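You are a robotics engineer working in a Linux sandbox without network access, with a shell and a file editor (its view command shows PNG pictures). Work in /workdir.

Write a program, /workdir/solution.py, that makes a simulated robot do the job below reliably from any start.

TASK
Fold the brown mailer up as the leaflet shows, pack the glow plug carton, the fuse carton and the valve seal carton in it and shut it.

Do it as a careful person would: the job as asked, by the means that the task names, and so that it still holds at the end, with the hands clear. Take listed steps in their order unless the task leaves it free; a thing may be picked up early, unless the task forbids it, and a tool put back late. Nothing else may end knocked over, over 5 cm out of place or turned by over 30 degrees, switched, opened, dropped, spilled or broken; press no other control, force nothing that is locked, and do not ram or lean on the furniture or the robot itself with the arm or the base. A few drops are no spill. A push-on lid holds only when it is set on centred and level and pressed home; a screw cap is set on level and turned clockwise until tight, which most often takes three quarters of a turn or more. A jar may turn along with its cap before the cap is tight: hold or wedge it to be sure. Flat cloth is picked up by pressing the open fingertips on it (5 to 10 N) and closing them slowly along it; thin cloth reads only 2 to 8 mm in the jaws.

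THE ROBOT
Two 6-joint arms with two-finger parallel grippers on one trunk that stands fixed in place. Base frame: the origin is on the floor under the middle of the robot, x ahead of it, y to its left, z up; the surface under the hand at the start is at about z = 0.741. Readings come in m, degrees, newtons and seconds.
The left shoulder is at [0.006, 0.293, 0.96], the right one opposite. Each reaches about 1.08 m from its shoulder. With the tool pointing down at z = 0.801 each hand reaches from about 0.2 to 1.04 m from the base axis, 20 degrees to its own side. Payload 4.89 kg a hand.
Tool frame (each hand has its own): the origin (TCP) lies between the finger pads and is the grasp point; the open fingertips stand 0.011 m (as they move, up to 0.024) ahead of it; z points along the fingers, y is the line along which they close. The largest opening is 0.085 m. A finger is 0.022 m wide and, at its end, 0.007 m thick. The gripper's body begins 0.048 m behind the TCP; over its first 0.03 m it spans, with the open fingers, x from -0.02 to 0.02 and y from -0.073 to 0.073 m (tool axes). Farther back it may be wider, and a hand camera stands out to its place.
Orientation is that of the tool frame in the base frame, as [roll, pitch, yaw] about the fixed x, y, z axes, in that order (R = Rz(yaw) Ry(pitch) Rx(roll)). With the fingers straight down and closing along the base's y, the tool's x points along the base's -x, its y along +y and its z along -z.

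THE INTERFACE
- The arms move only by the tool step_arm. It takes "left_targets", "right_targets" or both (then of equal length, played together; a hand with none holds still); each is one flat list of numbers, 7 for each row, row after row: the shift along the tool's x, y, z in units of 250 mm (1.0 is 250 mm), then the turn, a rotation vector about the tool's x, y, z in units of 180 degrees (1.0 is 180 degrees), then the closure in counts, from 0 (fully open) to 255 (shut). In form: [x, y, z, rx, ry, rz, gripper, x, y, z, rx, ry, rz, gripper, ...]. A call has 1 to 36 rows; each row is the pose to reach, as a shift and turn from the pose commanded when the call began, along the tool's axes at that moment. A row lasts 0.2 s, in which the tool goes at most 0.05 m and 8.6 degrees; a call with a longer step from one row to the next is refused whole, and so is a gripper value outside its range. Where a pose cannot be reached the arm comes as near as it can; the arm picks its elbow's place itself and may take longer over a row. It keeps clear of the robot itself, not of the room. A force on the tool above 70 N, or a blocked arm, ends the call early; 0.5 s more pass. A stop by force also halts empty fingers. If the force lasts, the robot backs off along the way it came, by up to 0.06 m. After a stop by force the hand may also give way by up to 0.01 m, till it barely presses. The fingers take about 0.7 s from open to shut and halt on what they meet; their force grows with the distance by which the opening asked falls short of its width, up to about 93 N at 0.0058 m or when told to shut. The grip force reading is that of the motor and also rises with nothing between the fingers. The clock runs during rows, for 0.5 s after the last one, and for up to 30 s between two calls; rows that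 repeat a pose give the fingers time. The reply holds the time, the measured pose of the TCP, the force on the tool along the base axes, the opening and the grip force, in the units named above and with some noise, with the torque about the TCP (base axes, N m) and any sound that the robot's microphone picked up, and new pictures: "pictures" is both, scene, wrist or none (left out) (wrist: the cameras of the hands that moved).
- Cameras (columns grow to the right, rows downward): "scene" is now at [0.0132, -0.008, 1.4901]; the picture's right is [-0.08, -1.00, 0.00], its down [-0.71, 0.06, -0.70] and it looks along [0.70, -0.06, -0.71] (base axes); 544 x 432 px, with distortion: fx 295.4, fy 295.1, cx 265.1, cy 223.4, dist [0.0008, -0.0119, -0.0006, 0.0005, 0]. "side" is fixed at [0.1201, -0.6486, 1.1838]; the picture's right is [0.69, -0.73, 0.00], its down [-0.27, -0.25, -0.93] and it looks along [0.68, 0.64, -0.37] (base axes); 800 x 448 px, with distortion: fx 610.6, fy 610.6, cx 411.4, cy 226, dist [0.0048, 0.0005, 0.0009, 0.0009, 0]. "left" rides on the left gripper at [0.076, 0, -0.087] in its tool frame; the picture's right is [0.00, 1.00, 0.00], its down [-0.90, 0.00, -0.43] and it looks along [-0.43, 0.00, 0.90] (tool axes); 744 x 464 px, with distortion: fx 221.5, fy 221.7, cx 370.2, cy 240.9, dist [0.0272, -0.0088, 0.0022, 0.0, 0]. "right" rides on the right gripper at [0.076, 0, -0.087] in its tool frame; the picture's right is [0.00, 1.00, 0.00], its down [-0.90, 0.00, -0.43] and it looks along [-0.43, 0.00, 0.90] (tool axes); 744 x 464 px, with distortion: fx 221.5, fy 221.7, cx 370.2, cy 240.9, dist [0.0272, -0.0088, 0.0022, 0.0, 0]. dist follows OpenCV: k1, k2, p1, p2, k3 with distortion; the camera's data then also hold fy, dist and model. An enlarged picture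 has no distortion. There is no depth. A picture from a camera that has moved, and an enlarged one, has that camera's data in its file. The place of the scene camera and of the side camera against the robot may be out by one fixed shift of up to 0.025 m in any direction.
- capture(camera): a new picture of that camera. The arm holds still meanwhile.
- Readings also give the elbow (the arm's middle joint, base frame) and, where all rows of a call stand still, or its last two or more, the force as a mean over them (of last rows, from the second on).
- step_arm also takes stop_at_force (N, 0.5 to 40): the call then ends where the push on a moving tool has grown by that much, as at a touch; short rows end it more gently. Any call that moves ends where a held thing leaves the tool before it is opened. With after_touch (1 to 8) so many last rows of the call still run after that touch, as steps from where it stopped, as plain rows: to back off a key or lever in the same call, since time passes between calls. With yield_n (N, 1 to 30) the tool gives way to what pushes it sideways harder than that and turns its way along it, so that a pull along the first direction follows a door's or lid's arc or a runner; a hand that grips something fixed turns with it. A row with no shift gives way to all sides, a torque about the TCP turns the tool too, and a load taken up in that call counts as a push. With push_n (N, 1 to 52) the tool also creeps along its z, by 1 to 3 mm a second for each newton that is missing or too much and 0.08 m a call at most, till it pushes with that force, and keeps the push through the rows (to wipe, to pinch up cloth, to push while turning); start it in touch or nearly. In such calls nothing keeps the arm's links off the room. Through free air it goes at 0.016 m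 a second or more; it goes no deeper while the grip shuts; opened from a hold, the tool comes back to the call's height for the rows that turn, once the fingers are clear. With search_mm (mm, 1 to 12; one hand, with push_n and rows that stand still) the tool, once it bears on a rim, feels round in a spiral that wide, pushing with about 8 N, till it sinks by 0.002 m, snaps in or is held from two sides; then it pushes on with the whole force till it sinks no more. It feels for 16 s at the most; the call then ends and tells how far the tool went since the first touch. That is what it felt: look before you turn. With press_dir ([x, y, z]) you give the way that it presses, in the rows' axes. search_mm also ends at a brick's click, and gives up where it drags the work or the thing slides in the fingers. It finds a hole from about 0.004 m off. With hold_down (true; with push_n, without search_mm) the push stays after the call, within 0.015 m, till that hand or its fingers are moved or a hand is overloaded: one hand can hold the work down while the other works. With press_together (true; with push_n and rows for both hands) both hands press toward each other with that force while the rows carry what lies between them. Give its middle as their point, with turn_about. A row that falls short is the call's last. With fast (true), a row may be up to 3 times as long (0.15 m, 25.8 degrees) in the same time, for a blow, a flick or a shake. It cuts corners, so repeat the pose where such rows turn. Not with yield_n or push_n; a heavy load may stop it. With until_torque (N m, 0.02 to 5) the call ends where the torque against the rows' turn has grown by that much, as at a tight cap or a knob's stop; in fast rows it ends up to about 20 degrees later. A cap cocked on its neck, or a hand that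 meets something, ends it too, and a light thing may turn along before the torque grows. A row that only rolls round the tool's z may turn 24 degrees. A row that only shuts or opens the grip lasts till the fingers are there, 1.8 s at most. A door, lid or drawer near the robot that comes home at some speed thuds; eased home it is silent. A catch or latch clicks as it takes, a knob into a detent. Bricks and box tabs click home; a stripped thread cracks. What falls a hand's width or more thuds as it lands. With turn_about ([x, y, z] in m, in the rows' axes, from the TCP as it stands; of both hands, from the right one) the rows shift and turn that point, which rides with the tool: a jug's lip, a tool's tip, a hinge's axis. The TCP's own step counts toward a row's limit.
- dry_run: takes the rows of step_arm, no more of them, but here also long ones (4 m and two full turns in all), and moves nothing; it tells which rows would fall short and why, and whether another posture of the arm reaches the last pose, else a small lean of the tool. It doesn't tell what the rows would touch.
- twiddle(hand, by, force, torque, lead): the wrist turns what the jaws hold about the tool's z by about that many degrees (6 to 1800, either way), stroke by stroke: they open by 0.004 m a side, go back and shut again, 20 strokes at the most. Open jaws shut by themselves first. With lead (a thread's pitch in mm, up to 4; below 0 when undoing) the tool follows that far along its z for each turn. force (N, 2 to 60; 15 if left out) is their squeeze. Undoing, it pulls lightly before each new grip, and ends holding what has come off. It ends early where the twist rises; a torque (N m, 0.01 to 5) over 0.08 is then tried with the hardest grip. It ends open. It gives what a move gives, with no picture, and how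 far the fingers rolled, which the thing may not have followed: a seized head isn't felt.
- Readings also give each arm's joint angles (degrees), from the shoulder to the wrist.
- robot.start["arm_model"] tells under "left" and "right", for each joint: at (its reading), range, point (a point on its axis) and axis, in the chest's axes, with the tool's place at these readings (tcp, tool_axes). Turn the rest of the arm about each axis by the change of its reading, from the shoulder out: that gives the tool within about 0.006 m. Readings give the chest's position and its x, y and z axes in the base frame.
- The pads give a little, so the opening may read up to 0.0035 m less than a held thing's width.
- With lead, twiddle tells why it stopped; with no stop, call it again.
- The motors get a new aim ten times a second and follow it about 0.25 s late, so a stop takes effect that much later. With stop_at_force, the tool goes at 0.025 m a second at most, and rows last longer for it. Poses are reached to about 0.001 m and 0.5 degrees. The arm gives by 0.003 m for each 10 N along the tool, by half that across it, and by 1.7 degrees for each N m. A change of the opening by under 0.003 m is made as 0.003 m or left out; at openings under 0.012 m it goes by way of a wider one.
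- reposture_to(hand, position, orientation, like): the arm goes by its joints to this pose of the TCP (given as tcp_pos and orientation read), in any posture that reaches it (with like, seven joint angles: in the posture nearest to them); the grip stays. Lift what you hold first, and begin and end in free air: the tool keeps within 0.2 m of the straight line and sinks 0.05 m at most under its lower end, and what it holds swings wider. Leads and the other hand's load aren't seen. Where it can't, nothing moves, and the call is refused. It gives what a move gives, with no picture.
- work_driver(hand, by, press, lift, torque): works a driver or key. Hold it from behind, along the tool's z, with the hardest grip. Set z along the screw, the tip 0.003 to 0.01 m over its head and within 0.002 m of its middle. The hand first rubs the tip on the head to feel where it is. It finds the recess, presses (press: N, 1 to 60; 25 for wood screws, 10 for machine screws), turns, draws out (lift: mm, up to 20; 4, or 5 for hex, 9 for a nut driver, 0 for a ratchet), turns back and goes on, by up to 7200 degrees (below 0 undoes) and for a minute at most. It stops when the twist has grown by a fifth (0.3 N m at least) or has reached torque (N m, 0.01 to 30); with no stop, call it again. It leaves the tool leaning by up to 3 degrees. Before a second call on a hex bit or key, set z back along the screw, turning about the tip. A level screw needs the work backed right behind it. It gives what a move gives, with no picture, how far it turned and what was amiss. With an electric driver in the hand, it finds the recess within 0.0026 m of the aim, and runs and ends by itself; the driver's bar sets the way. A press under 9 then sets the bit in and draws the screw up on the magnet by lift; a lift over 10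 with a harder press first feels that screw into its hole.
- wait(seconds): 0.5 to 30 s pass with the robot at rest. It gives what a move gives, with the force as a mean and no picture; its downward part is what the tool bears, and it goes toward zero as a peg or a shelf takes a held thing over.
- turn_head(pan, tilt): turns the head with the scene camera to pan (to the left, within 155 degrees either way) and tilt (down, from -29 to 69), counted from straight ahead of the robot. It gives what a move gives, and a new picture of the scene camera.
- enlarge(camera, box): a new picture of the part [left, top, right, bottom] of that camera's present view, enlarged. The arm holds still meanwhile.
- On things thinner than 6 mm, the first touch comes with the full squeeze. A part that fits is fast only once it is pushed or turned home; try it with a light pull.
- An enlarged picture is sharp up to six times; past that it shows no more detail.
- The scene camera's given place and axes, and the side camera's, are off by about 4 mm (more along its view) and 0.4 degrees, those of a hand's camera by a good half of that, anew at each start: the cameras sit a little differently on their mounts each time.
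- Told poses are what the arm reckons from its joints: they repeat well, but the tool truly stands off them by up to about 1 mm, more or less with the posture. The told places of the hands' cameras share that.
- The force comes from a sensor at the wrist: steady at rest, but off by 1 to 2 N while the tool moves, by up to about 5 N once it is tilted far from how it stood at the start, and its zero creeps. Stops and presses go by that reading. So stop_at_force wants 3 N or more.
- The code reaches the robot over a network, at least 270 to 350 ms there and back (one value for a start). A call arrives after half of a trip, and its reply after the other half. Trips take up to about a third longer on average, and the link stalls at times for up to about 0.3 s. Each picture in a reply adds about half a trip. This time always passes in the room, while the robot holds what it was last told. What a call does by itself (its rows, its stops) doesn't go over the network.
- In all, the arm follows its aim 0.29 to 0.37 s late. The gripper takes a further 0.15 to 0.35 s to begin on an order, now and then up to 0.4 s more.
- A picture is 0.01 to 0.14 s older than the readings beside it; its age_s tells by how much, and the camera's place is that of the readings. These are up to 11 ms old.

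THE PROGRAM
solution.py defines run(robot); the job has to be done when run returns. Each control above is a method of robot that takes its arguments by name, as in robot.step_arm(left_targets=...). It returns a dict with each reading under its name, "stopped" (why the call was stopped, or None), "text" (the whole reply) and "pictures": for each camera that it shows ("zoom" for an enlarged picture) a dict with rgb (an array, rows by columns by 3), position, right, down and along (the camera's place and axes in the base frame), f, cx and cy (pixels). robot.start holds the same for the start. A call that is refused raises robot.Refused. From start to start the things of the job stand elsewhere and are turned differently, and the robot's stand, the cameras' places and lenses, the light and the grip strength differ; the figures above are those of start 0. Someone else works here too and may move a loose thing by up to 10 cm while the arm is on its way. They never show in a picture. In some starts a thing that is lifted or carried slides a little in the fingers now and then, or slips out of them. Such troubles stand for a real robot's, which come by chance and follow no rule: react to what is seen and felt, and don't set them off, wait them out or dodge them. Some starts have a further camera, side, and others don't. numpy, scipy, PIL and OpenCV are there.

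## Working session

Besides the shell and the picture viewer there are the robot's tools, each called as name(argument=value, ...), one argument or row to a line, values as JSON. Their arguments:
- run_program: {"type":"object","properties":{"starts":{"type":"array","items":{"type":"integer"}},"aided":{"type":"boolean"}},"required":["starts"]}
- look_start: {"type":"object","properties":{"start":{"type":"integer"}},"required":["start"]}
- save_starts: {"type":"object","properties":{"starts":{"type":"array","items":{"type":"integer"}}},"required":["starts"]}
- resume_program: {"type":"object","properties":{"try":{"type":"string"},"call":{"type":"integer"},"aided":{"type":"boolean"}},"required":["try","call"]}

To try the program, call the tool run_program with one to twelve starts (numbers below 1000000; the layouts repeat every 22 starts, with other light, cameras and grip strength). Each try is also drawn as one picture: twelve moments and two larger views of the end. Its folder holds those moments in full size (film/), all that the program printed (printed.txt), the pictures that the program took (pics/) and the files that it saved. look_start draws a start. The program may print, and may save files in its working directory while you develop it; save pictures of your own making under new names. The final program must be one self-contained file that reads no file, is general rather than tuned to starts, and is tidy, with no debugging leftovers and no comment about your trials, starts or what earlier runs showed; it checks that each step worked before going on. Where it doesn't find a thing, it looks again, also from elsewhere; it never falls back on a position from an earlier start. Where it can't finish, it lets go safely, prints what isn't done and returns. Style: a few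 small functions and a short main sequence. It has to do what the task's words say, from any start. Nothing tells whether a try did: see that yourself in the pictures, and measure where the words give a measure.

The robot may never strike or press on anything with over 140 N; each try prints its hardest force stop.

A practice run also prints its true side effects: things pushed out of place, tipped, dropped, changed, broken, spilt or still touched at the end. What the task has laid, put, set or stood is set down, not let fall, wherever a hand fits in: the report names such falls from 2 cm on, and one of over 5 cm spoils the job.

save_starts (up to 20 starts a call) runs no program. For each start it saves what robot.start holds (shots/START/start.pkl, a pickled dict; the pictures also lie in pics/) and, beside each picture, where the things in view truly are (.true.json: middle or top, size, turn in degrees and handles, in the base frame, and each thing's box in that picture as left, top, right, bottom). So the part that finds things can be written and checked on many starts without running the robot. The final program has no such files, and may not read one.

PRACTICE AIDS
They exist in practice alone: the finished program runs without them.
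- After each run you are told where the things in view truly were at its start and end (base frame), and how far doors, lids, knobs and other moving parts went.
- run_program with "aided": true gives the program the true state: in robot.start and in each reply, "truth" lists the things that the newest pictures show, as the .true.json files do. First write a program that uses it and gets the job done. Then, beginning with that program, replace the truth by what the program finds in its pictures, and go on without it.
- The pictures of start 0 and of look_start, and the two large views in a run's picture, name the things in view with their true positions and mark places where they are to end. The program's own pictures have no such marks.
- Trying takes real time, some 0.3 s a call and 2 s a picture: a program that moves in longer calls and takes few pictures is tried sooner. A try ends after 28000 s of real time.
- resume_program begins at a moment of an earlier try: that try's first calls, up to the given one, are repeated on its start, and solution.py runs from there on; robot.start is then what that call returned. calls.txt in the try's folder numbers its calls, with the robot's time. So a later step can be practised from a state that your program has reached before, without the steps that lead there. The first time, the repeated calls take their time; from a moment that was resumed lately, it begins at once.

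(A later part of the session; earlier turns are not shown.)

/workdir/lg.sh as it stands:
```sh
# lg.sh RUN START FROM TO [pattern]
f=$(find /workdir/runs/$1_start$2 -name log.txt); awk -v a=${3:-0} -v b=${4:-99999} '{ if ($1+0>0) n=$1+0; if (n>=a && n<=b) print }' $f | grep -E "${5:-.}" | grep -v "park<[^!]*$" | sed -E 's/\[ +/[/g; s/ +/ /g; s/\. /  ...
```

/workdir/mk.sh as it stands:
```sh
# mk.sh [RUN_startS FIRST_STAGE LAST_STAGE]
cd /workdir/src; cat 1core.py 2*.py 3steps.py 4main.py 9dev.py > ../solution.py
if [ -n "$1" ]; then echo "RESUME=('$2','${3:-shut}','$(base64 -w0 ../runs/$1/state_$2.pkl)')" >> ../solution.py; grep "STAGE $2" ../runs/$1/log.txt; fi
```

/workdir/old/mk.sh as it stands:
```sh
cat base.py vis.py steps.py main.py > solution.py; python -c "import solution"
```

run_program(
  starts=[227,230,233,236],
)

```text
start 227: the program ran to its end; ended at 1070 s after 505 calls; force stops 0; side effects: none; picture: runs/089_start227/film.png
truly, at the start (base frame, m): brown mailer middle [0.756, 0.078, 0.735], turned -116.0 degrees; glow plug carton middle [0.684, 0.424, 0.743], turned 146.0 degrees; brown mailer inside top [0.76, 0.076, 0.736], turned -116.0 degrees; fuse carton middle [0.923, -0.281, 0.741], turned -173.0 degrees; valve seal carton middle [0.717, -0.209, 0.742], turned 163.0 degrees; brown mailer right inner wall middle [0.664, -0.109, 0.735], turned to 0.0 degrees (shut 90.0, open 0.0); brown mailer right wall top middle [0.681, -0.076, 0.735], turned to 0.0 degrees (shut 90.0, open 0.0); brown mailer right outer wall middle [0.697, -0.042, 0.735], turned to -0.0 degrees (shut 90.0, open 0.0); brown mailer right front ear middle [0.623, 0.01, 0.735], turned to -0.0 degrees (shut 90.0, open 0.0); brown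 mailer right back ear middle [0.783, -0.07, 0.735], turned to 0.0 degrees (shut 90.0, open 0.0); brown mailer front wall middle [0.675, 0.118, 0.735], turned to 0.0 degrees (shut 90.0, open 0.0); brown mailer right lid wing middle [0.868, -0.103, 0.735], turned to 0.0 degrees (shut 90.0, open 0.0); brown mailer left front ear middle [0.729, 0.225, 0.735], turned to -0.0 degrees (shut 90.0, open 0.0); brown mailer back wall middle [0.838, 0.037, 0.735], turned to -0.0 degrees (shut 90.0, open 0.0); brown mailer left outer wall middle [0.815, 0.197, 0.735], turned to -0.0 degrees (shut 90.0, open 0.0); brown mailer lid middle [0.918, -0.002, 0.735], turned to -0.0 degrees (shut 90.0, open 0.0)
truly, at the end (base frame, m): brown mailer middle [0.695, 0.174, 0.735], turned -90.0 degrees; glow plug carton middle [0.735, 0.188, 0.746], turned 90.0 degrees; brown mailer inside top [0.699, 0.174, 0.736], turned -90.0 degrees; fuse carton middle [0.686, 0.137, 0.744], turned 90.0 degrees; valve seal carton middle [0.682, 0.218, 0.745], turned 179.0 degrees; brown mailer left wall top middle [0.695, 0.27, 0.803], turned to 92.9 degrees (shut 90.0, open 0.0); brown mailer right wall top middle [0.695, 0.079, 0.804], turned to 91.3 degrees (shut 90.0, open 0.0); brown mailer left front ear middle [0.663, 0.269, 0.768], turned to 89.5 degrees (shut 90.0, open 0.0); brown mailer right front ear middle [0.663, 0.079, 0.768], turned to 89.5 degrees (shut 90.0, open 0.0); brown mailer left outer wall middle [0.695, 0.273, 0.769], turned to 89.6 degrees (shut 90.0, open 0.0); brown mailer right outer wall middle [0.695, 0.076, 0.769], turned to 89.6 degrees (shut 90.0, open 0.0); brown mailer left inner wall middle [0.695, 0.266, 0.769], turned to 86.5 degrees (shut 90.0, open 0.0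); brown mailer left lid wing middle [0.697, 0.259, 0.776], turned to 95.4 degrees (shut 90.0, open 0.0); brown mailer right inner wall middle [0.695, 0.083, 0.77], turned to 88.1 degrees (shut 90.0, open 0.0); brown mailer right lid wing middle [0.696, 0.09, 0.776], turned to 96.4 degrees (shut 90.0, open 0.0); brown mailer left back ear middle [0.726, 0.269, 0.767], turned to 89.5 degrees (shut 90.0, open 0.0)
truly, parts that move: brown mailer right inner wall turns from 90 (shut) to 0 (open) degrees: 0 at the start, 0 to 109.6 on the way, 88.1 at the end; brown mailer right wall top turns from 90 (shut) to 0 (open) degrees: 0 at the start, 0 to 94.1 on the way, 91.3 at the end; brown mailer right outer wall turns from 90 (shut) to 0 (open) degrees: -0 at the start, -0 to 90.3 on the way, 89.6 at the end; brown mailer right front ear turns from 90 (shut) to 0 (open) degrees: -0 at the start, -0.5 to 150.7 on the way, 89.5 at the end; brown mailer right back ear turns from 90 (shut) to 0 (open) degrees: 0 at the start, -23.8 to 151.6 on the way, 89.5 at the end; brown mailer front wall turns from 90 (shut) to 0 (open) degrees: 0 at the start, -3.7 to 134.4 on the way, 89.3 at the end; brown mailer right lid wing turns from 90 (shut) to 0 (open) degrees: 0 at the start, 0 to 168.4 on the way, 96.4 at the end; brown mailer left front ear turns from 90 (shut) to 0 (open) degrees: -0 at the start, -0.5 to 150.1 on the way, 89.5 at the end

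start 230: the program ran to its end; ended at 981 s after 498 calls; force stops 0; side effects: none; picture: runs/089_start230/film.png
truly, at the start (base frame, m): brown mailer middle [0.727, 0.068, 0.74], turned -63.0 degrees; glow plug carton middle [0.723, 0.413, 0.748], turned 40.0 degrees; brown mailer inside top [0.731, 0.07, 0.741], turned -63.0 degrees; fuse carton middle [0.731, -0.212, 0.746], turned -33.0 degrees; valve seal carton middle [0.914, -0.19, 0.747], turned -142.0 degrees; brown mailer right front ear middle [0.703, -0.08, 0.74], turned to -0.0 degrees (shut 90.0, open 0.0); brown mailer left inner wall middle [0.631, 0.252, 0.74], turned to 0.0 degrees (shut 90.0, open 0.0); brown mailer left wall top middle [0.648, 0.219, 0.74], turned to 0.0 degrees (shut 90.0, open 0.0); brown mailer left outer wall middle [0.666, 0.186, 0.74], turned to -0.0 degrees (shut 90.0, open 0.0); brown mailer left back ear middle [0.751, 0.216, 0.74], turned to 0.0 degrees (shut 90.0, open 0.0); brown mailer right inner wall middle [0.823, -0.117, 0.74], turned to 0.0 degrees (shut 90.0, open 0.0); brown mailer right wall top middle [0.806, -0.084, 0.74], turned to 0.0 degrees (shut 90.0, open 0.0); brown mailer front wall middle [0.646, 0.026, 0.74], turned to 0.0 degrees (shut 90.0, open 0.0); brown mailer right outer wall middle [0.788, -0.05, 0.74], turned to -0.0 degrees (shut 90.0, open 0.0); brown mailer left lid wing middle [0.835, 0.251, 0.74], turned to 0.0 degrees (shut 90.0, open 0.0); brown mailer left front ear middle [0.592, 0.133, 0.74], turned to -0.0 degrees (shut 90.0, open 0.0)
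truly, at the end (base frame, m): brown mailer middle [0.699, 0.177, 0.74], turned -90.0 degrees; glow plug carton middle [0.738, 0.189, 0.751], turned -90.0 degrees; brown mailer inside top [0.703, 0.177, 0.741], turned -90.0 degrees; fuse carton middle [0.689, 0.14, 0.749], turned -90.0 degrees; valve seal carton middle [0.686, 0.22, 0.75], turned 179.0 degrees; brown mailer left wall top middle [0.699, 0.272, 0.809], turned to 92.2 degrees (shut 90.0, open 0.0); brown mailer right wall top middle [0.699, 0.082, 0.809], turned to 91.4 degrees (shut 90.0, open 0.0); brown mailer left front ear middle [0.668, 0.272, 0.773], turned to 89.5 degrees (shut 90.0, open 0.0); brown mailer left outer wall middle [0.699, 0.275, 0.775], turned to 89.6 degrees (shut 90.0, open 0.0); brown mailer right front ear middle [0.667, 0.082, 0.773], turned to 89.5 degrees (shut 90.0, open 0.0); brown mailer right outer wall middle [0.699, 0.078, 0.775], turned to 89.6 degrees (shut 90.0, open 0.0); brown mailer left lid wing middle [0.701, 0.262, 0.781], turned to 94.6 degrees (shut 90.0, open 0.0); brown mailer left inner wall middle [0.699, 0.268, 0.775], turned to 87.2 degrees (shut 90.0, open 0.0); brown mailer right inner wall middle [0.699, 0.085, 0.775], turned to 88.0 degrees (shut 90.0, open 0.0); brown mailer right lid wing middle [0.701, 0.092, 0.781], turned to 95.6 degrees (shut 90.0, open 0.0); brown mailer left back ear middle [0.73, 0.272, 0.773], turned to 89.5 degrees (shut 90.0, open 0.0)
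truly, parts that move: brown mailer right front ear turns from 90 (shut) to 0 (open) degrees: -0 at the start, -0 to 152.1 on the way, 89.5 at the end; brown mailer left inner wall turns from 90 (shut) to 0 (open) degrees: 0 at the start, 0 to 109.2 on the way, 87.2 at the end; brown mailer left wall top turns from 90 (shut) to 0 (open) degrees: 0 at the start, 0 to 94.3 on the way, 92.2 at the end; brown mailer left outer wall turns from 90 (shut) to 0 (open) degrees: -0 at the start, -0 to 90.3 on the way, 89.6 at the end; brown mailer left back ear turns from 90 (shut) to 0 (open) degrees: 0 at the start, -20.3 to 150.1 on the way, 89.5 at the end; brown mailer right inner wall turns from 90 (shut) to 0 (open) degrees: 0 at the start, 0 to 110.1 on the way, 88 at the end; brown mailer right wall top turns from 90 (shut) to 0 (open) degrees: 0 at the start, 0 to 94.8 on the way, 91.4 at the end; brown mailer front wall turns from 90 (shut) to 0 (open) degrees: 0 at the start, -3.8 to 129.4 on the way, 89.4 at the end

start 233: the program ran to its end; ended at 1085 s after 519 calls; force stops 0; side effects: none; picture: runs/089_start233/film.png
truly, at the start (base frame, m): brown mailer middle [0.729, 0.082, 0.744], turned -78.0 degrees; glow plug carton middle [0.885, 0.375, 0.751], turned -20.0 degrees; brown mailer inside top [0.733, 0.083, 0.746], turned -78.0 degrees; fuse carton middle [0.663, -0.215, 0.751], turned 168.0 degrees; valve seal carton middle [0.932, -0.108, 0.751], turned -174.0 degrees; brown mailer right front ear middle [0.666, -0.054, 0.744], turned to -0.0 degrees (shut 90.0, open 0.0); brown mailer right inner wall middle [0.772, -0.122, 0.744], turned to 0.0 degrees (shut 90.0, open 0.0); brown mailer left front ear middle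 [0.617, 0.181, 0.744], turned to -0.0 degrees (shut 90.0, open 0.0); brown mailer right wall top middle [0.764, -0.085, 0.744], turned to 0.0 degrees (shut 90.0, open 0.0); brown mailer right outer wall middle [0.756, -0.048, 0.744], turned to -0.0 degrees (shut 90.0, open 0.0); brown mailer left wall top middle [0.694, 0.249, 0.744], turned to 0.0 degrees (shut 90.0, open 0.0); brown mailer left inner wall middle [0.686, 0.286, 0.744], turned to 0.0 degrees (shut 90.0, open 0.0); brown mailer left outer wall middle [0.702, 0.212, 0.744], turned to -0.0 degrees (shut 90.0, open 0.0); brown mailer front wall middle [0.64, 0.063, 0.744], turned to 0.0 degrees (shut 90.0, open 0.0); brown mailer right back ear middle [0.841, -0.017, 0.744], turned to 0.0 degrees (shut 90.0, open 0.0); brown mailer left back ear middle [0.792, 0.218, 0.744], turned to 0.0 degrees (shut 90.0, open 0.0)
truly, at the end (base frame, m): brown mailer middle [0.697, 0.171, 0.744], turned -89.0 degrees; glow plug carton middle [0.736, 0.184, 0.754], turned -89.0 degrees; brown mailer inside top [0.701, 0.171, 0.746], turned -89.0 degrees; fuse carton middle [0.686, 0.133, 0.754], turned 91.0 degrees; valve seal carton middle [0.686, 0.214, 0.754], turned -180.0 degrees; brown mailer left wall top middle [0.696, 0.266, 0.814], turned to 89.1 degrees (shut 90.0, open 0.0); brown mailer right wall top middle [0.698, 0.076, 0.814], turned to 84.3 degrees (shut 90.0, open 0.0); brown mailer left front ear middle [0.664, 0.266, 0.778], turned to 89.5 degrees (shut 90.0, open 0.0); brown mailer left outer wall middle [0.696, 0.27, 0.779], turned to 89.6 degrees (shut 90.0, open 0.0); brown mailer right front ear middle [0.666, 0.076, 0.778], turned to 89.5 degrees (shut 90.0, open 0.0); brown mailer right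 outer wall middle [0.698, 0.073, 0.779], turned to 89.6 degrees (shut 90.0, open 0.0); brown mailer left inner wall middle [0.696, 0.263, 0.78], turned to 90.3 degrees (shut 90.0, open 0.0); brown mailer left lid wing middle [0.698, 0.255, 0.786], turned to 96.6 degrees (shut 90.0, open 0.0); brown mailer right inner wall middle [0.698, 0.08, 0.78], turned to 95.1 degrees (shut 90.0, open 0.0); brown mailer right lid wing middle [0.7, 0.086, 0.786], turned to 94.5 degrees (shut 90.0, open 0.0); brown mailer left back ear middle [0.727, 0.267, 0.777], turned to 89.5 degrees (shut 90.0, open 0.0)
truly, parts that move: brown mailer right front ear turns from 90 (shut) to 0 (open) degrees: -0 at the start, -0.5 to 149.6 on the way, 89.5 at the end; brown mailer right inner wall turns from 90 (shut) to 0 (open) degrees: 0 at the start, 0 to 110.8 on the way, 95.1 at the end; brown mailer left front ear turns from 90 (shut) to 0 (open) degrees: -0 at the start, -0.5 to 150.5 on the way, 89.5 at the end; brown mailer right wall top turns from 90 (shut) to 0 (open) degrees: 0 at the start, 0 to 87.4 on the way, 84.3 at the end; brown mailer right outer wall turns from 90 (shut) to 0 (open) degrees: -0 at the start, -0 to 90.3 on the way, 89.6 at the end; brown mailer left wall top turns from 90 (shut) to 0 (open) degrees: 0 at the start, 0 to 91.4 on the way, 89.1 at the end; brown mailer left inner wall turns from 90 (shut) to 0 (open) degrees: 0 at the start, 0 to 109.9 on the way, 90.3 at the end; brown mailer left outer wall turns from 90 (shut) to 0 (open) degrees: -0 at the start, -0 to 90.3 on the way, 89.6 at the end

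start 236: the program ran to its end; ended at 1107 s after 526 calls; force stops 0; side effects: none; picture: runs/089_start236/film.png
truly, at the start (base frame, m): brown mailer middle [0.81, -0.209, 0.738], turned 135.0 degrees; glow plug carton middle [0.834, 0.135, 0.746], turned -128.0 degrees; brown mailer inside top [0.807, -0.212, 0.739], turned 135.0 degrees; fuse carton middle [0.796, -0.557, 0.745], turned -92.0 degrees; valve seal carton middle [1.021, -0.54, 0.745], turned 58.0 degrees; brown mailer tuck flap middle [0.622, -0.397, 0.738], turned to -0.0 degrees (shut 90.0, open 0.0); brown mailer right inner wall middle [0.663, -0.062, 0.738], turned to 0.0 degrees (shut 90.0, open 0.0); brown mailer right lid wing middle [0.603, -0.257, 0.738], turned to 0.0 degrees (shut 90.0, open 0.0); brown mailer right wall top middle [0.689, -0.088, 0.738], turned to -0.0 degrees (shut 90.0, open 0.0); brown mailer lid middle [0.683, -0.336, 0.738], turned to -0.0 degrees (shut 90.0, open 0.0); brown mailer right outer wall middle [0.716, -0.115, 0.738], turned to -0.0 degrees (shut 90.0, open 0.0); brown mailer right back ear middle [0.662, -0.187, 0.738], turned to 0.0 degrees (shut 90.0, open 0.0); brown mailer right front ear middle [0.789, -0.06, 0.738], turned to -0.0 degrees (shut 90.0, open 0.0); brown mailer left lid wing middle [0.763, -0.416, 0.738], turned to 0.0 degrees (shut 90.0, open 0.0); brown mailer back wall middle [0.746, -0.273, 0.738], turned to -0.0 degrees (shut 90.0, open 0.0)
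truly, at the end (base frame, m): brown mailer middle [0.774, 0.157, 0.738], turned -90.0 degrees; glow plug carton middle [0.813, 0.169, 0.749], turned 90.0 degrees; brown mailer inside top [0.778, 0.157, 0.739], turned -90.0 degrees; fuse carton middle [0.767, 0.116, 0.748], turned -89.0 degrees; valve seal carton middle [0.76, 0.201, 0.748], turned 0.0 degrees; brown mailer left wall top middle [0.774, 0.252, 0.807], turned to 92.7 degrees (shut 90.0, open 0.0); brown mailer right wall top middle [0.774, 0.062, 0.807], turned to 90.9 degrees (shut 90.0, open 0.0); brown mailer left front ear middle [0.742, 0.252, 0.771], turned to 89.5 degrees (shut 90.0, open 0.0); brown mailer left outer wall middle [0.774, 0.255, 0.773], turned to 89.6 degrees (shut 90.0, open 0.0); brown mailer right front ear middle [0.742, 0.062, 0.771], turned to 89.5 degrees (shut 90.0, open 0.0); brown mailer right outer wall middle [0.774, 0.058, 0.773], turned to 89.6 degrees (shut 90.0, open 0.0); brown mailer left inner wall middle [0.774, 0.248, 0.773], turned to 86.7 degrees (shut 90.0, open 0.0); brown mailer left lid wing middle [0.775, 0.241, 0.779], turned to 96.0 degrees (shut 90.0, open 0.0); brown mailer right inner wall middle [0.774, 0.065, 0.773], turned to 88.5 degrees (shut 90.0, open 0.0); brown mailer right lid wing middle [0.775, 0.073, 0.779], turned to 96.2 degrees (shut 90.0, open 0.0); brown mailer left back ear middle [0.804, 0.252, 0.771], turned to 89.5 degrees (shut 90.0, open 0.0)
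truly, parts that move: brown mailer tuck flap turns from 90 (shut) to 0 (open) degrees: -0 at the start, -0 to 113.3 on the way, 88.1 at the end; brown mailer right inner wall turns from 90 (shut) to 0 (open) degrees: 0 at the start, 0 to 109.7 on the way, 88.5 at the end; brown mailer right lid wing turns from 90 (shut) to 0 (open) degrees: 0 at the start, 0 to 169.1 on the way, 96.2 at the end; brown mailer right wall top turns from 90 (shut) to 0 (open) degrees: -0 at the start, -0 to 94.4 on the way, 90.9 at the end; brown mailer lid turns from 90 (shut) to 0 (open) degrees: -0 at the start, -22.2 to 91.5 on the way, 91.5 at the end; brown mailer right outer wall turns from 90 (shut) to 0 (open) degrees: -0 at the start, -0 to 90.1 on the way, 89.6 at the end; brown mailer right back ear turns from 90 (shut) to 0 (open) degrees: 0 at the start, -22.3 to 151.8 on the way, 89.5 at the end; brown mailer right front ear turns from 90 (shut) to 0 (open) degrees: -0 at the start, -0 to 150.8 on the way, 89.5 at the end
```

```bash
cd /workdir && cp solution.py old/solution_089.py; grep "log(" solution.py; sh lg.sh 088 220 0 9999 "latch_side|LOOK close" 170; cat runs/089_start233/printed.txt; grep -n -i "click" runs/089_start233/calls.txt | head; sed -n 1,3p runs/089_start233/calls.txt | cut -c1-300
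```

```text
        light = np.log(8 + np.vstack([view.at(view.rgb, points).mean(axis=2) for view in views]))
175 LOOK close_right_side<close_sides q0.46 moved [1.3 -0.5] 0.1 err [1.1 1.1 0 ] l=-3/-1 lbe=83/84 row=37/nan
180 414s latch_side<close_side | r [94.8 14 26.5] F[4 2 5] w13.1 g59
181 417s latch_side<close_side | r [96.2 13.5 25.3] F[1 2 0] w9.7 g3
182 420s latch_side<close_side | r [95.6 14.8 18.5] F[4 0 13] w9.7 g5 !! heard: click, click
183 421s latch_side<close_side | r [95.6 14.8 14.9] F[4 2 15] w9.2 g4
184 422s latch_side<close_side | r [95.5 14.8 14.3] F[5 -2 22] w9.2 g4
185 424s latch_side<close_side | r [95.6 14.7 13.6] F[6 -2 29] w9.2 g4
186 425s latch_side<close_side | r [95.6 14.6 13.1] F[6 -3 36] w9.2 g4
187 427s latch_side<close_side | r [95.5 14.1 15.2] F[2 2 -2] w9.2 g4
188 429s latch_side<close_side | r [94.6 14.3 30.6] F[-1 2 0] w24.4 g0
189 430s latch_side<close_side | r [94.7 13.8 91 ] F[0 2 0] w24.4 g0
193 LOOK close_side<close_right_side q0.45 moved [0.5 -0.1] 0.2 err [-0.4 0.8 0.2] row=88/nan
198 LOOK close_right_side<close_sides q0.53 moved [0.2 0.9] -0.6 err [0.9 0.8 -0.3]
204 LOOK close_left_side<close_sides q0.52 moved [0.6 0.1] -0.1 err [0.5 0.9 -0.5]
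209 470s latch_side<close_side | l [-93.5 14.6 26.4] F[0 -2 2] w14.7 g57
210 472s latch_side<close_side | l [-94.2 14.4 25.1] F[2 -1 1] w14.0 g27
211 475s latch_side<close_side | l [-94.6 15.1 24.6] F[-2 -6 25] w12.9 g19
212 476s latch_side<close_side | l [-94.7 15.1 24.4] F[-3 -8 32] w12.4 g17
213 477s latch_side<close_side | l [-94.8 15.2 24.4] F[-4 -9 40] w12.4 g16
214 479s latch_side<close_side | l [-94.6 15.5 23.4] F[-4 -11 45] w12.4 g17
215 480s latch_side<close_side | l [-94.8 15.8 20.6] F[-4 -8 47] w12.4 g18
216 481s latch_side<close_side | l [-94.7 16.4 17.1] F[-4 -9 48] w12.0 g18
217 484s latch_side<close_side | l [-94.8 14.4 15 ] F[0 -2 -2] w14.0 g1 !! STOP stopped in row 5 (left hand): the held thing left the tool; the commanded pose is now the 
218 485s latch_side<close_side | l [-95.3 14.7 15.1] F[-2 -3 -2] w9.7 g3 | r [94.5 -19.6 42.3] F[2 3 3] w9.7 g50
219 488s latch_side<close_side | l [-95.6 15.7 22.9] F[-2 -2 -8] w9.7 g63
220 491s latch_side<close_side | l [-95.9 16.3 22.7] F[0 -2 -2] w9.9 g1
221 493s latch_side<close_side | l [-95.6 14.9 14.5] F[0 0 4] w9.9 g1 !! heard: click, click
222 494s latch_side<close_side | l [-95.3 14.9 14.1] F[-1 -3 13] w9.9 g1
223 496s latch_side<close_side | l [-94.9 14.8 13.3] F[-3 -4 19] w9.9 g2
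224 497s latch_side<close_side | l [-94.8 14.8 12.9] F[-4 -6 28] w10.3 g2
225 499s latch_side<close_side | l [-94.8 15 12.5] F[-4 -6 33] w10.3 g2
226 500s latch_side<close_side | l [-94.7 15 12.2] F[-5 -7 42] w10.3 g3
227 502s latch_side<close_side | l [-95.4 14.5 13.9] F[0 -1 -3] w10.3 g2
228 504s latch_side<close_side | l [-95.3 14.2 30.1] F[-1 -2 -2] w24.4 g0
229 506s latch_side<close_side | l [-95.1 14.7 90.1] F[0 -2 -2] w24.4 g0
233 LOOK close_side<close_left_side q0.49 moved [0.3 -0.6] -0.4 err [0.7 1.3 -0.8] low=89/nan
240 LOOK close_left_side<close_sides q0.51 moved [-0.5 -0.3] 0.2 err [0.2 0.9 -0.1]
1 1.9 s step_arm
2 2.3 s capture
3 2.8 s capture
```

```bash
cd /workdir && sh mk.sh; python3 -c "
print([22*k+l for k,l in zip(range(1000,40000,3137),(8,9,11,12,14,15,17,18,20,21,16,13))])"
```

```text
[22008, 91023, 160039, 229054, 298070, 367085, 436101, 505116, 574132, 643147, 712156, 781167]
```

run_program(
  starts=[22008,91023,160039,229054,298070,367085,436101,505116,574132,643147,712156,781167],
  aided=true,
)

```text
start 22008: the program ran to its end; ended at 1082 s after 534 calls; force stops 0; side effects: none; picture: runs/090_start22008/film.png
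truly, at the start (base frame, m): brown mailer middle [0.771, 0.041, 0.739], turned -57.0 degrees; glow plug carton middle [0.874, 0.371, 0.747], turned 159.0 degrees; brown mailer inside top [0.775, 0.043, 0.74], turned -57.0 degrees; fuse carton middle [0.964, -0.242, 0.746], turned 166.0 degrees; valve seal carton middle [0.785, -0.269, 0.746], turned -87.0 degrees; brown mailer left inner wall middle [0.658, 0.216, 0.739], turned to 0.0 degrees (shut 90.0, open 0.0); brown mailer left wall top middle [0.678, 0.184, 0.739], turned to 0.0 degrees (shut 90.0, open 0.0); brown mailer left outer wall middle [0.699, 0.153, 0.739], turned to -0.0 degrees (shut 90.0, open 0.0); brown mailer left front ear middle [0.631, 0.093, 0.739], turned to -0.0 degrees (shut 90.0, open 0.0); brown mailer left back ear middle [0.781, 0.191, 0.739], turned to 0.0 degrees (shut 90.0, open 0.0); brown mailer left lid wing middle [0.861, 0.234, 0.739], turned to 0.0 degrees (shut 90.0, open 0.0); brown mailer front wall middle [0.695, -0.008, 0.739], turned to 0.0 degrees (shut 90.0, open 0.0); brown mailer back wall middle [0.848, 0.091, 0.739], turned to -0.0 degrees (shut 90.0, open 0.0); brown mailer lid middle [0.922, 0.14, 0.739], turned to -0.0 degrees (shut 90.0, open 0.0); brown mailer right front ear middle [0.762, -0.108, 0.739], turned to -0.0 degrees (shut 90.0, open 0.0)
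truly, at the end (base frame, m): brown mailer middle [0.739, 0.172, 0.739], turned -90.0 degrees; glow plug carton middle [0.779, 0.183, 0.75], turned 90.0 degrees; brown mailer inside top [0.743, 0.172, 0.74], turned -90.0 degrees; fuse carton middle [0.726, 0.143, 0.749], turned 90.0 degrees; valve seal carton middle [0.722, 0.216, 0.749], turned 179.0 degrees; brown mailer right wall top middle [0.738, 0.076, 0.808], turned to 91.8 degrees (shut 90.0, open 0.0); brown mailer left wall top middle [0.739, 0.267, 0.808], turned to 92.6 degrees (shut 90.0, open 0.0); brown mailer left front ear middle [0.707, 0.267, 0.772], turned to 89.5 degrees (shut 90.0, open 0.0); brown mailer right front ear middle [0.707, 0.077, 0.772], turned to 89.5 degrees (shut 90.0, open 0.0); brown mailer left outer wall middle [0.739, 0.27, 0.774], turned to 89.6 degrees (shut 90.0, open 0.0); brown mailer right outer wall middle [0.738, 0.073, 0.774], turned to 89.6 degrees (shut 90.0, open 0.0); brown mailer left lid wing middle [0.741, 0.257, 0.78], turned to 94.2 degrees (shut 90.0, open 0.0); brown mailer right inner wall middle [0.738, 0.08, 0.774], turned to 87.6 degrees (shut 90.0, open 0.0); brown mailer left inner wall middle [0.739, 0.263, 0.774], turned to 86.8 degrees (shut 90.0, open 0.0); brown mailer right lid wing middle [0.74, 0.087, 0.78], turned to 96.3 degrees (shut 90.0, open 0.0); brown mailer right back ear middle [0.769, 0.076, 0.772], turned to 89.5 degrees (shut 90.0, open 0.0)
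truly, parts that move: brown mailer left inner wall turns from 90 (shut) to 0 (open) degrees: 0 at the start, 0 to 110.2 on the way, 86.8 at the end; brown mailer left wall top turns from 90 (shut) to 0 (open) degrees: 0 at the start, 0 to 94.8 on the way, 92.6 at the end; brown mailer left outer wall turns from 90 (shut) to 0 (open) degrees: -0 at the start, -0 to 90.3 on the way, 89.6 at the end; brown mailer left front ear turns from 90 (shut) to 0 (open) degrees: -0 at the start, -0 to 151.8 on the way, 89.5 at the end; brown mailer left back ear turns from 90 (shut) to 0 (open) degrees: 0 at the start, -22.7 to 149.9 on the way, 89.5 at the end; brown mailer left lid wing turns from 90 (shut) to 0 (open) degrees: 0 at the start, -0.3 to 166.3 on the way, 94.2 at the end; brown mailer front wall turns from 90 (shut) to 0 (open) degrees: 0 at the start, -3.9 to 130.4 on the way, 89.4 at the end; brown mailer back wall turns from 90 (shut) to 0 (open) degrees: -0 at the start, -0.7 to 145.2 on the way, 90.9 at the end
shut 534 [2.6 1.9 0.7]

start 91023: the program ran to its end; ended at 973 s after 470 calls; force stops 0; side effects: none; picture: runs/090_start91023/film.png
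truly, at the start (base frame, m): brown mailer middle [0.763, 0.031, 0.745], turned -69.0 degrees; glow plug carton middle [0.782, 0.334, 0.753], turned -111.0 degrees; brown mailer inside top [0.767, 0.032, 0.747], turned -69.0 degrees; fuse carton middle [0.779, -0.27, 0.751], turned 5.0 degrees; valve seal carton middle [0.893, -0.313, 0.752], turned 113.0 degrees; brown mailer left front ear middle [0.637, 0.111, 0.745], turned to -0.0 degrees (shut 90.0, open 0.0); brown mailer left inner wall middle [0.689, 0.225, 0.745], turned to 0.0 degrees (shut 90.0, open 0.0); brown mailer left wall top middle [0.703, 0.19, 0.745], turned to 0.0 degrees (shut 90.0, open 0.0); brown mailer left outer wall middle [0.716, 0.155, 0.745], turned to -0.0 degrees (shut 90.0, open 0.0); brown mailer left back ear middle [0.804, 0.175, 0.745], turned to 0.0 degrees (shut 90.0, open 0.0); brown mailer front wall middle [0.679, -0.001, 0.745], turned to 0.0 degrees (shut 90.0, open 0.0); brown mailer right front ear middle [0.722, -0.113, 0.745], turned to -0.0 degrees (shut 90.0, open 0.0); brown mailer back wall middle [0.849, 0.063, 0.745], turned to -0.0 degrees (shut 90.0, open 0.0); brown mailer left lid wing middle [0.892, 0.2, 0.745], turned to 0.0 degrees (shut 90.0, open 0.0); brown mailer right inner wall middle [0.837, -0.164, 0.745], turned to 0.0 degrees (shut 90.0, open 0.0); brown mailer right wall top middle [0.824, -0.129, 0.745], turned to 0.0 degrees (shut 90.0, open 0.0)
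truly, at the end (base frame, m): brown mailer middle [0.682, 0.176, 0.745], turned -90.0 degrees; glow plug carton middle [0.72, 0.189, 0.756], turned 90.0 degrees; brown mailer inside top [0.686, 0.176, 0.747], turned -90.0 degrees; fuse carton middle [0.674, 0.14, 0.754], turned -90.0 degrees; valve seal carton middle [0.67, 0.22, 0.755], turned 179.0 degrees; brown mailer left wall top middle [0.682, 0.271, 0.814], turned to 91.7 degrees (shut 90.0, open 0.0); brown mailer right wall top middle [0.681, 0.08, 0.815], turned to 88.4 degrees (shut 90.0, open 0.0); brown mailer left front ear middle [0.65, 0.271, 0.779], turned to 89.5 degrees (shut 90.0, open 0.0); brown mailer right front ear middle [0.65, 0.081, 0.779], turned to 89.5 degrees (shut 90.0, open 0.0); brown mailer left outer wall middle [0.682, 0.274, 0.78], turned to 89.6 degrees (shut 90.0, open 0.0); brown mailer right outer wall middle [0.681, 0.077, 0.78], turned to 89.6 degrees (shut 90.0, open 0.0); brown mailer left lid wing middle [0.684, 0.261, 0.787], turned to 94.6 degrees (shut 90.0, open 0.0); brown mailer left inner wall middle [0.682, 0.267, 0.78], turned to 87.7 degrees (shut 90.0, open 0.0); brown mailer right inner wall middle [0.681, 0.084, 0.781], turned to 91.0 degrees (shut 90.0, open 0.0); brown mailer right lid wing middle [0.683, 0.092, 0.787], turned to 97.9 degrees (shut 90.0, open 0.0); brown mailer left back ear middle [0.713, 0.271, 0.778], turned to 89.5 degrees (shut 90.0, open 0.0)
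truly, parts that move: brown mailer left front ear turns from 90 (shut) to 0 (open) degrees: -0 at the start, -0 to 150.1 on the way, 89.5 at the end; brown mailer left inner wall turns from 90 (shut) to 0 (open) degrees: 0 at the start, 0 to 109.7 on the way, 87.7 at the end; brown mailer left wall top turns from 90 (shut) to 0 (open) degrees: 0 at the start, 0 to 93.8 on the way, 91.7 at the end; brown mailer left outer wall turns from 90 (shut) to 0 (open) degrees: -0 at the start, -0 to 90.3 on the way, 89.6 at the end; brown mailer left back ear turns from 90 (shut) to 0 (open) degrees: 0 at the start, -19 to 149.7 on the way, 89.5 at the end; brown mailer front wall turns from 90 (shut) to 0 (open) degrees: 0 at the start, -3.7 to 131.6 on the way, 89.3 at the end; brown mailer right front ear turns from 90 (shut) to 0 (open) degrees: -0 at the start, -0 to 150.2 on the way, 89.5 at the end; brown mailer back wall turns from 90 (shut) to 0 (open) degrees: -0 at the start, -0.7 to 143.9 on the way, 91 at the end
shut 470 [1.  1.7 0.4] l=100

start 160039: the program ran to its end; ended at 1058 s after 534 calls; force stops 0; side effects: none; picture: runs/090_start160039/film.png
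truly, at the start (base frame, m): brown mailer middle [0.723, 0.068, 0.749], turned -90.0 degrees; glow plug carton middle [0.931, 0.284, 0.757], turned 4.0 degrees; brown mailer inside top [0.727, 0.068, 0.75], turned -90.0 degrees; fuse carton middle [0.776, -0.338, 0.755], turned -60.0 degrees; valve seal carton middle [0.628, -0.256, 0.756], turned -49.0 degrees; brown mailer left wall top middle [0.723, 0.239, 0.749], turned to 0.0 degrees (shut 90.0, open 0.0); brown mailer left outer wall middle [0.723, 0.201, 0.749], turned to -0.0 degrees (shut 90.0, open 0.0); brown mailer left inner wall middle [0.724, 0.276, 0.749], turned to 0.0 degrees (shut 90.0, open 0.0); brown mailer left front ear middle [0.634, 0.189, 0.749], turned to -0.0 degrees (shut 90.0, open 0.0); brown mailer left back ear middle [0.813, 0.188, 0.749], turned to 0.0 degrees (shut 90.0, open 0.0); brown mailer front wall middle [0.632, 0.068, 0.749], turned to 0.0 degrees (shut 90.0, open 0.0); brown mailer right inner wall middle [0.722, -0.14, 0.749], turned to 0.0 degrees (shut 90.0, open 0.0); brown mailer back wall middle [0.814, 0.068, 0.749], turned to -0.0 degrees (shut 90.0, open 0.0); brown mailer right wall top middle [0.722, -0.103, 0.749], turned to 0.0 degrees (shut 90.0, open 0.0); brown mailer left lid wing middle [0.903, 0.18, 0.749], turned to 0.0 degrees (shut 90.0, open 0.0); brown mailer right front ear middle [0.632, -0.052, 0.749], turned to -0.0 degrees (shut 90.0, open 0.0)
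truly, at the end (base frame, m): brown mailer middle [0.663, 0.169, 0.749], turned -86.0 degrees; glow plug carton middle [0.701, 0.185, 0.76], turned -86.0 degrees; brown mailer inside top [0.667, 0.17, 0.75], turned -86.0 degrees; fuse carton middle [0.656, 0.13, 0.758], turned -86.0 degrees; valve seal carton middle [0.64, 0.209, 0.759], turned 4.0 degrees; brown mailer left wall top middle [0.656, 0.264, 0.818], turned to 92.6 degrees (shut 90.0, open 0.0); brown mailer right wall top middle [0.67, 0.074, 0.818], turned to 91.7 degrees (shut 90.0, open 0.0); brown mailer left lid wing middle [0.654, 0.253, 0.799], turned to 95.3 degrees (shut 90.0, open 0.0); brown mailer right front ear middle [0.639, 0.072, 0.782], turned to 89.5 degrees (shut 90.0, open 0.0); brown mailer right lid wing middle [0.667, 0.085, 0.799], turned to 96.2 degrees (shut 90.0, open 0.0); brown mailer left outer wall middle [0.655, 0.267, 0.784], turned to 89.6 degrees (shut 90.0, open 0.0); brown mailer left front ear middle [0.624, 0.262, 0.782], turned to 89.5 degrees (shut 90.0, open 0.0); brown mailer right outer wall middle [0.67, 0.071, 0.784], turned to 89.6 degrees (shut 90.0, open 0.0); brown mailer left inner wall middle [0.656, 0.26, 0.784], turned to 86.8 degrees (shut 90.0, open 0.0); brown mailer right inner wall middle [0.67, 0.078, 0.784], turned to 87.7 degrees (shut 90.0, open 0.0); brown mailer left back ear middle [0.686, 0.266, 0.782], turned to 89.5 degrees (shut 90.0, open 0.0)
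truly, parts that move: brown mailer left wall top turns from 90 (shut) to 0 (open) degrees: 0 at the start, 0 to 94.6 on the way, 92.6 at the end; brown mailer left outer wall turns from 90 (shut) to 0 (open) degrees: -0 at the start, -0 to 90.3 on the way, 89.6 at the end; brown mailer left inner wall turns from 90 (shut) to 0 (open) degrees: 0 at the start, 0 to 100 on the way, 86.8 at the end; brown mailer left front ear turns from 90 (shut) to 0 (open) degrees: -0 at the start, -0 to 152.7 on the way, 89.5 at the end; brown mailer left back ear turns from 90 (shut) to 0 (open) degrees: 0 at the start, -17.9 to 149.9 on the way, 89.5 at the end; brown mailer front wall turns from 90 (shut) to 0 (open) degrees: 0 at the start, -3.7 to 130.6 on the way, 89.3 at the end; brown mailer right inner wall turns from 90 (shut) to 0 (open) degrees: 0 at the start, 0 to 110.4 on the way, 87.7 at the end; brown mailer back wall turns from 90 (shut) to 0 (open) degrees: -0 at the start, -0.7 to 143.4 on the way, 90.8 at the end
Trying again, since the lid stands ajar.
Trying again, since the lid stands ajar.
Not done: shutting the mailer (the lid stands ajar).
shut 534 [1.5 1.2 0.6] l=82 llw=72

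start 229054: the program ran to its end; ended at 1011 s after 496 calls; force stops 0; side effects: none; picture: runs/090_start229054/film.png
truly, at the start (base frame, m): brown mailer middle [0.759, -0.114, 0.737], turned -104.0 degrees; glow plug carton middle [0.75, 0.249, 0.744], turned -100.0 degrees; brown mailer inside top [0.762, -0.115, 0.738], turned -104.0 degrees; fuse carton middle [0.71, -0.464, 0.743], turned 113.0 degrees; valve seal carton middle [0.843, -0.417, 0.744], turned 62.0 degrees; brown mailer right front ear middle [0.642, -0.209, 0.737], turned to -0.0 degrees (shut 90.0, open 0.0); brown mailer left front ear middle [0.701, 0.024, 0.737], turned to -0.0 degrees (shut 90.0, open 0.0); brown mailer right inner wall middle [0.707, -0.316, 0.737], turned to 0.0 degrees (shut 90.0, open 0.0); brown mailer right wall top middle [0.716, -0.28, 0.737], turned to 0.0 degrees (shut 90.0, open 0.0); brown mailer right outer wall middle [0.726, -0.243, 0.737], turned to -0.0 degrees (shut 90.0, open 0.0); brown mailer front wall middle [0.671, -0.092, 0.737], turned to 0.0 degrees (shut 90.0, open 0.0); brown mailer left outer wall middle [0.791, 0.014, 0.737], turned to -0.0 degrees (shut 90.0, open 0.0); brown mailer left wall top middle [0.801, 0.051, 0.737], turned to 0.0 degrees (shut 90.0, open 0.0); brown mailer left inner wall middle [0.81, 0.087, 0.737], turned to 0.0 degrees (shut 90.0, open 0.0); brown mailer right back ear middle [0.816, -0.253, 0.737], turned to 0.0 degrees (shut 90.0, open 0.0); brown mailer left back ear middle [0.875, -0.02, 0.737], turned to 0.0 degrees (shut 90.0, open 0.0)
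truly, at the end (base frame, m): brown mailer middle [0.679, 0.164, 0.737], turned -89.0 degrees; glow plug carton middle [0.717, 0.177, 0.747], turned -89.0 degrees; brown mailer inside top [0.683, 0.164, 0.738], turned -89.0 degrees; fuse carton middle [0.671, 0.128, 0.746], turned 90.0 degrees; valve seal carton middle [0.666, 0.207, 0.747], turned 0.0 degrees; brown mailer left wall top middle [0.678, 0.259, 0.806], turned to 92.2 degrees (shut 90.0, open 0.0); brown mailer right wall top middle [0.68, 0.069, 0.806], turned to 90.2 degrees (shut 90.0, open 0.0); brown mailer left front ear middle [0.646, 0.259, 0.77], turned to 89.5 degrees (shut 90.0, open 0.0); brown mailer left outer wall middle [0.678, 0.263, 0.772], turned to 89.6 degrees (shut 90.0, open 0.0); brown mailer right front ear middle [0.649, 0.069, 0.77], turned to 89.5 degrees (shut 90.0, open 0.0); brown mailer right outer wall middle [0.68, 0.066, 0.772], turned to 89.6 degrees (shut 90.0, open 0.0); brown mailer left inner wall middle [0.678, 0.256, 0.772], turned to 87.2 degrees (shut 90.0, open 0.0); brown mailer left lid wing middle [0.68, 0.249, 0.778], turned to 95.0 degrees (shut 90.0, open 0.0); brown mailer right inner wall middle [0.68, 0.073, 0.772], turned to 89.2 degrees (shut 90.0, open 0.0); brown mailer right lid wing middle [0.682, 0.08, 0.778], turned to 96.6 degrees (shut 90.0, open 0.0); brown mailer left back ear middle [0.709, 0.26, 0.77], turned to 89.5 degrees (shut 90.0, open 0.0)
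truly, parts that move: brown mailer right front ear turns from 90 (shut) to 0 (open) degrees: -0 at the start, -0 to 149.4 on the way, 89.5 at the end; brown mailer left front ear turns from 90 (shut) to 0 (open) degrees: -0 at the start, -0 to 149.9 on the way, 89.5 at the end; brown mailer right inner wall turns from 90 (shut) to 0 (open) degrees: 0 at the start, 0 to 108.3 on the way, 89.2 at the end; brown mailer right wall top turns from 90 (shut) to 0 (open) degrees: 0 at the start, 0 to 94.6 on the way, 90.2 at the end; brown mailer right outer wall turns from 90 (shut) to 0 (open) degrees: -0 at the start, -0 to 90.3 on the way, 89.6 at the end; brown mailer front wall turns from 90 (shut) to 0 (open) degrees: 0 at the start, -3.6 to 128.8 on the way, 89.3 at the end; brown mailer left outer wall turns from 90 (shut) to 0 (open) degrees: -0 at the start, -0 to 90.3 on the way, 89.6 at the end; brown mailer left wall top turns from 90 (shut) to 0 (open) degrees: 0 at the start, 0 to 94.4 on the way, 92.2 at the end
shut 496 [1.3 3.6 0.7]

start 298070: the program ran to its end; ended at 1093 s after 511 calls; force stops 0; side effects: none; picture: runs/090_start298070/film.png
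truly, at the start (base frame, m): brown mailer middle [0.868, 0.075, 0.741], turned 60.0 degrees; glow plug carton middle [0.846, 0.332, 0.748], turned -77.0 degrees; brown mailer inside top [0.864, 0.077, 0.742], turned 60.0 degrees; fuse carton middle [0.764, -0.259, 0.748], turned -75.0 degrees; valve seal carton middle [0.956, -0.307, 0.748], turned -37.0 degrees; brown mailer tuck flap middle [0.637, 0.208, 0.741], turned to -0.0 degrees (shut 90.0, open 0.0); brown mailer right lid wing middle [0.768, 0.263, 0.741], turned to 0.0 degrees (shut 90.0, open 0.0); brown mailer lid middle [0.711, 0.166, 0.741], turned to -0.0 degrees (shut 90.0, open 0.0); brown mailer right back ear middle [0.85, 0.224, 0.741], turned to 0.0 degrees (shut 90.0, open 0.0); brown mailer left lid wing middle [0.655, 0.068, 0.741], turned to 0.0 degrees (shut 90.0, open 0.0); brown mailer back wall middle [0.789, 0.121, 0.741], turned to -0.0 degrees (shut 90.0, open 0.0); brown mailer left inner wall middle [0.764, -0.105, 0.741], turned to 0.0 degrees (shut 90.0, open 0.0); brown mailer left wall top middle [0.782, -0.073, 0.741], turned to 0.0 degrees (shut 90.0, open 0.0); brown mailer left back ear middle [0.73, 0.016, 0.741], turned to 0.0 degrees (shut 90.0, open 0.0); brown mailer right outer wall middle [0.934, 0.191, 0.741], turned to -0.0 degrees (shut 90.0, open 0.0); brown mailer left outer wall middle [0.801, -0.04, 0.741], turned to -0.0 degrees (shut 90.0, open 0.0)
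truly, at the end (base frame, m): brown mailer middle [0.71, 0.179, 0.741], turned -90.0 degrees; glow plug carton middle [0.749, 0.189, 0.751], turned -90.0 degrees; brown mailer inside top [0.714, 0.179, 0.742], turned -90.0 degrees; fuse carton middle [0.7, 0.142, 0.751], turned -90.0 degrees; valve seal carton middle [0.696, 0.223, 0.751], turned 0.0 degrees; brown mailer left wall top middle [0.71, 0.274, 0.81], turned to 92.3 degrees (shut 90.0, open 0.0); brown mailer right wall top middle [0.711, 0.083, 0.81], turned to 92.3 degrees (shut 90.0, open 0.0); brown mailer left front ear middle [0.678, 0.274, 0.774], turned to 89.5 degrees (shut 90.0, open 0.0); brown mailer right front ear middle [0.679, 0.083, 0.774], turned to 89.5 degrees (shut 90.0, open 0.0); brown mailer left outer wall middle [0.71, 0.277, 0.776], turned to 89.6 degrees (shut 90.0, open 0.0); brown mailer right outer wall middle [0.711, 0.08, 0.776], turned to 89.6 degrees (shut 90.0, open 0.0); brown mailer left lid wing middle [0.712, 0.264, 0.782], turned to 94.6 degrees (shut 90.0, open 0.0); brown mailer left inner wall middle [0.71, 0.27, 0.776], turned to 87.1 degrees (shut 90.0, open 0.0); brown mailer right inner wall middle [0.711, 0.087, 0.776], turned to 87.1 degrees (shut 90.0, open 0.0); brown mailer right lid wing middle [0.712, 0.095, 0.782], turned to 97.9 degrees (shut 90.0, open 0.0); brown mailer left back ear middle [0.741, 0.274, 0.774], turned to 89.5 degrees (shut 90.0, open 0.0)
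truly, parts that move: brown mailer tuck flap turns from 90 (shut) to 0 (open) degrees: -0 at the start, -0.2 to 114.6 on the way, 88.1 at the end; brown mailer right lid wing turns from 90 (shut) to 0 (open) degrees: 0 at the start, 0 to 168.5 on the way, 97.9 at the end; brown mailer lid turns from 90 (shut) to 0 (open) degrees: -0 at the start, -23 to 91.5 on the way, 91.5 at the end; brown mailer right back ear turns from 90 (shut) to 0 (open) degrees: 0 at the start, -25.7 to 151.1 on the way, 89.5 at the end; brown mailer left lid wing turns from 90 (shut) to 0 (open) degrees: 0 at the start, -0.7 to 167.3 on the way, 94.6 at the end; brown mailer back wall turns from 90 (shut) to 0 (open) degrees: -0 at the start, -0.7 to 146.3 on the way, 90.9 at the end; brown mailer left inner wall turns from 90 (shut) to 0 (open) degrees: 0 at the start, 0 to 109 on the way, 87.1 at the end; brown mailer left wall top turns from 90 (shut) to 0 (open) degrees: 0 at the start, 0 to 94.4 on the way, 92.3 at the end
shut 511 [2.1 1.5 0.6] tf=84

start 367085: the program ran to its end; ended at 922 s after 449 calls; force stops 0; side effects: none; picture: runs/090_start367085/film.png
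truly, at the start (base frame, m): brown mailer middle [0.763, -0.166, 0.744], turned -86.0 degrees; glow plug carton middle [0.783, 0.22, 0.752], turned 109.0 degrees; brown mailer inside top [0.767, -0.166, 0.746], turned -86.0 degrees; fuse carton middle [0.9, -0.389, 0.751], turned 21.0 degrees; valve seal carton middle [0.72, -0.479, 0.752], turned -54.0 degrees; brown mailer right front ear middle [0.681, -0.292, 0.744], turned to -0.0 degrees (shut 90.0, open 0.0); brown mailer left inner wall middle [0.75, 0.041, 0.744], turned to 0.0 degrees (shut 90.0, open 0.0); brown mailer left front ear middle [0.666, -0.052, 0.744], turned to -0.0 degrees (shut 90.0, open 0.0); brown mailer left wall top middle [0.752, 0.004, 0.744], turned to 0.0 degrees (shut 90.0, open 0.0); brown mailer right inner wall middle [0.776, -0.374, 0.744], turned to 0.0 degrees (shut 90.0, open 0.0); brown mailer right wall top middle [0.774, -0.337, 0.744], turned to 0.0 degrees (shut 90.0, open 0.0); brown mailer left outer wall middle [0.755, -0.034, 0.744], turned to -0.0 degrees (shut 90.0, open 0.0); brown mailer right outer wall middle [0.772, -0.299, 0.744], turned to -0.0 degrees (shut 90.0, open 0.0); brown mailer front wall middle [0.673, -0.172, 0.744], turned to 0.0 degrees (shut 90.0, open 0.0); brown mailer left back ear middle [0.845, -0.041, 0.744], turned to 0.0 degrees (shut 90.0, open 0.0); brown mailer right back ear middle [0.86, -0.28, 0.744], turned to 0.0 degrees (shut 90.0, open 0.0)
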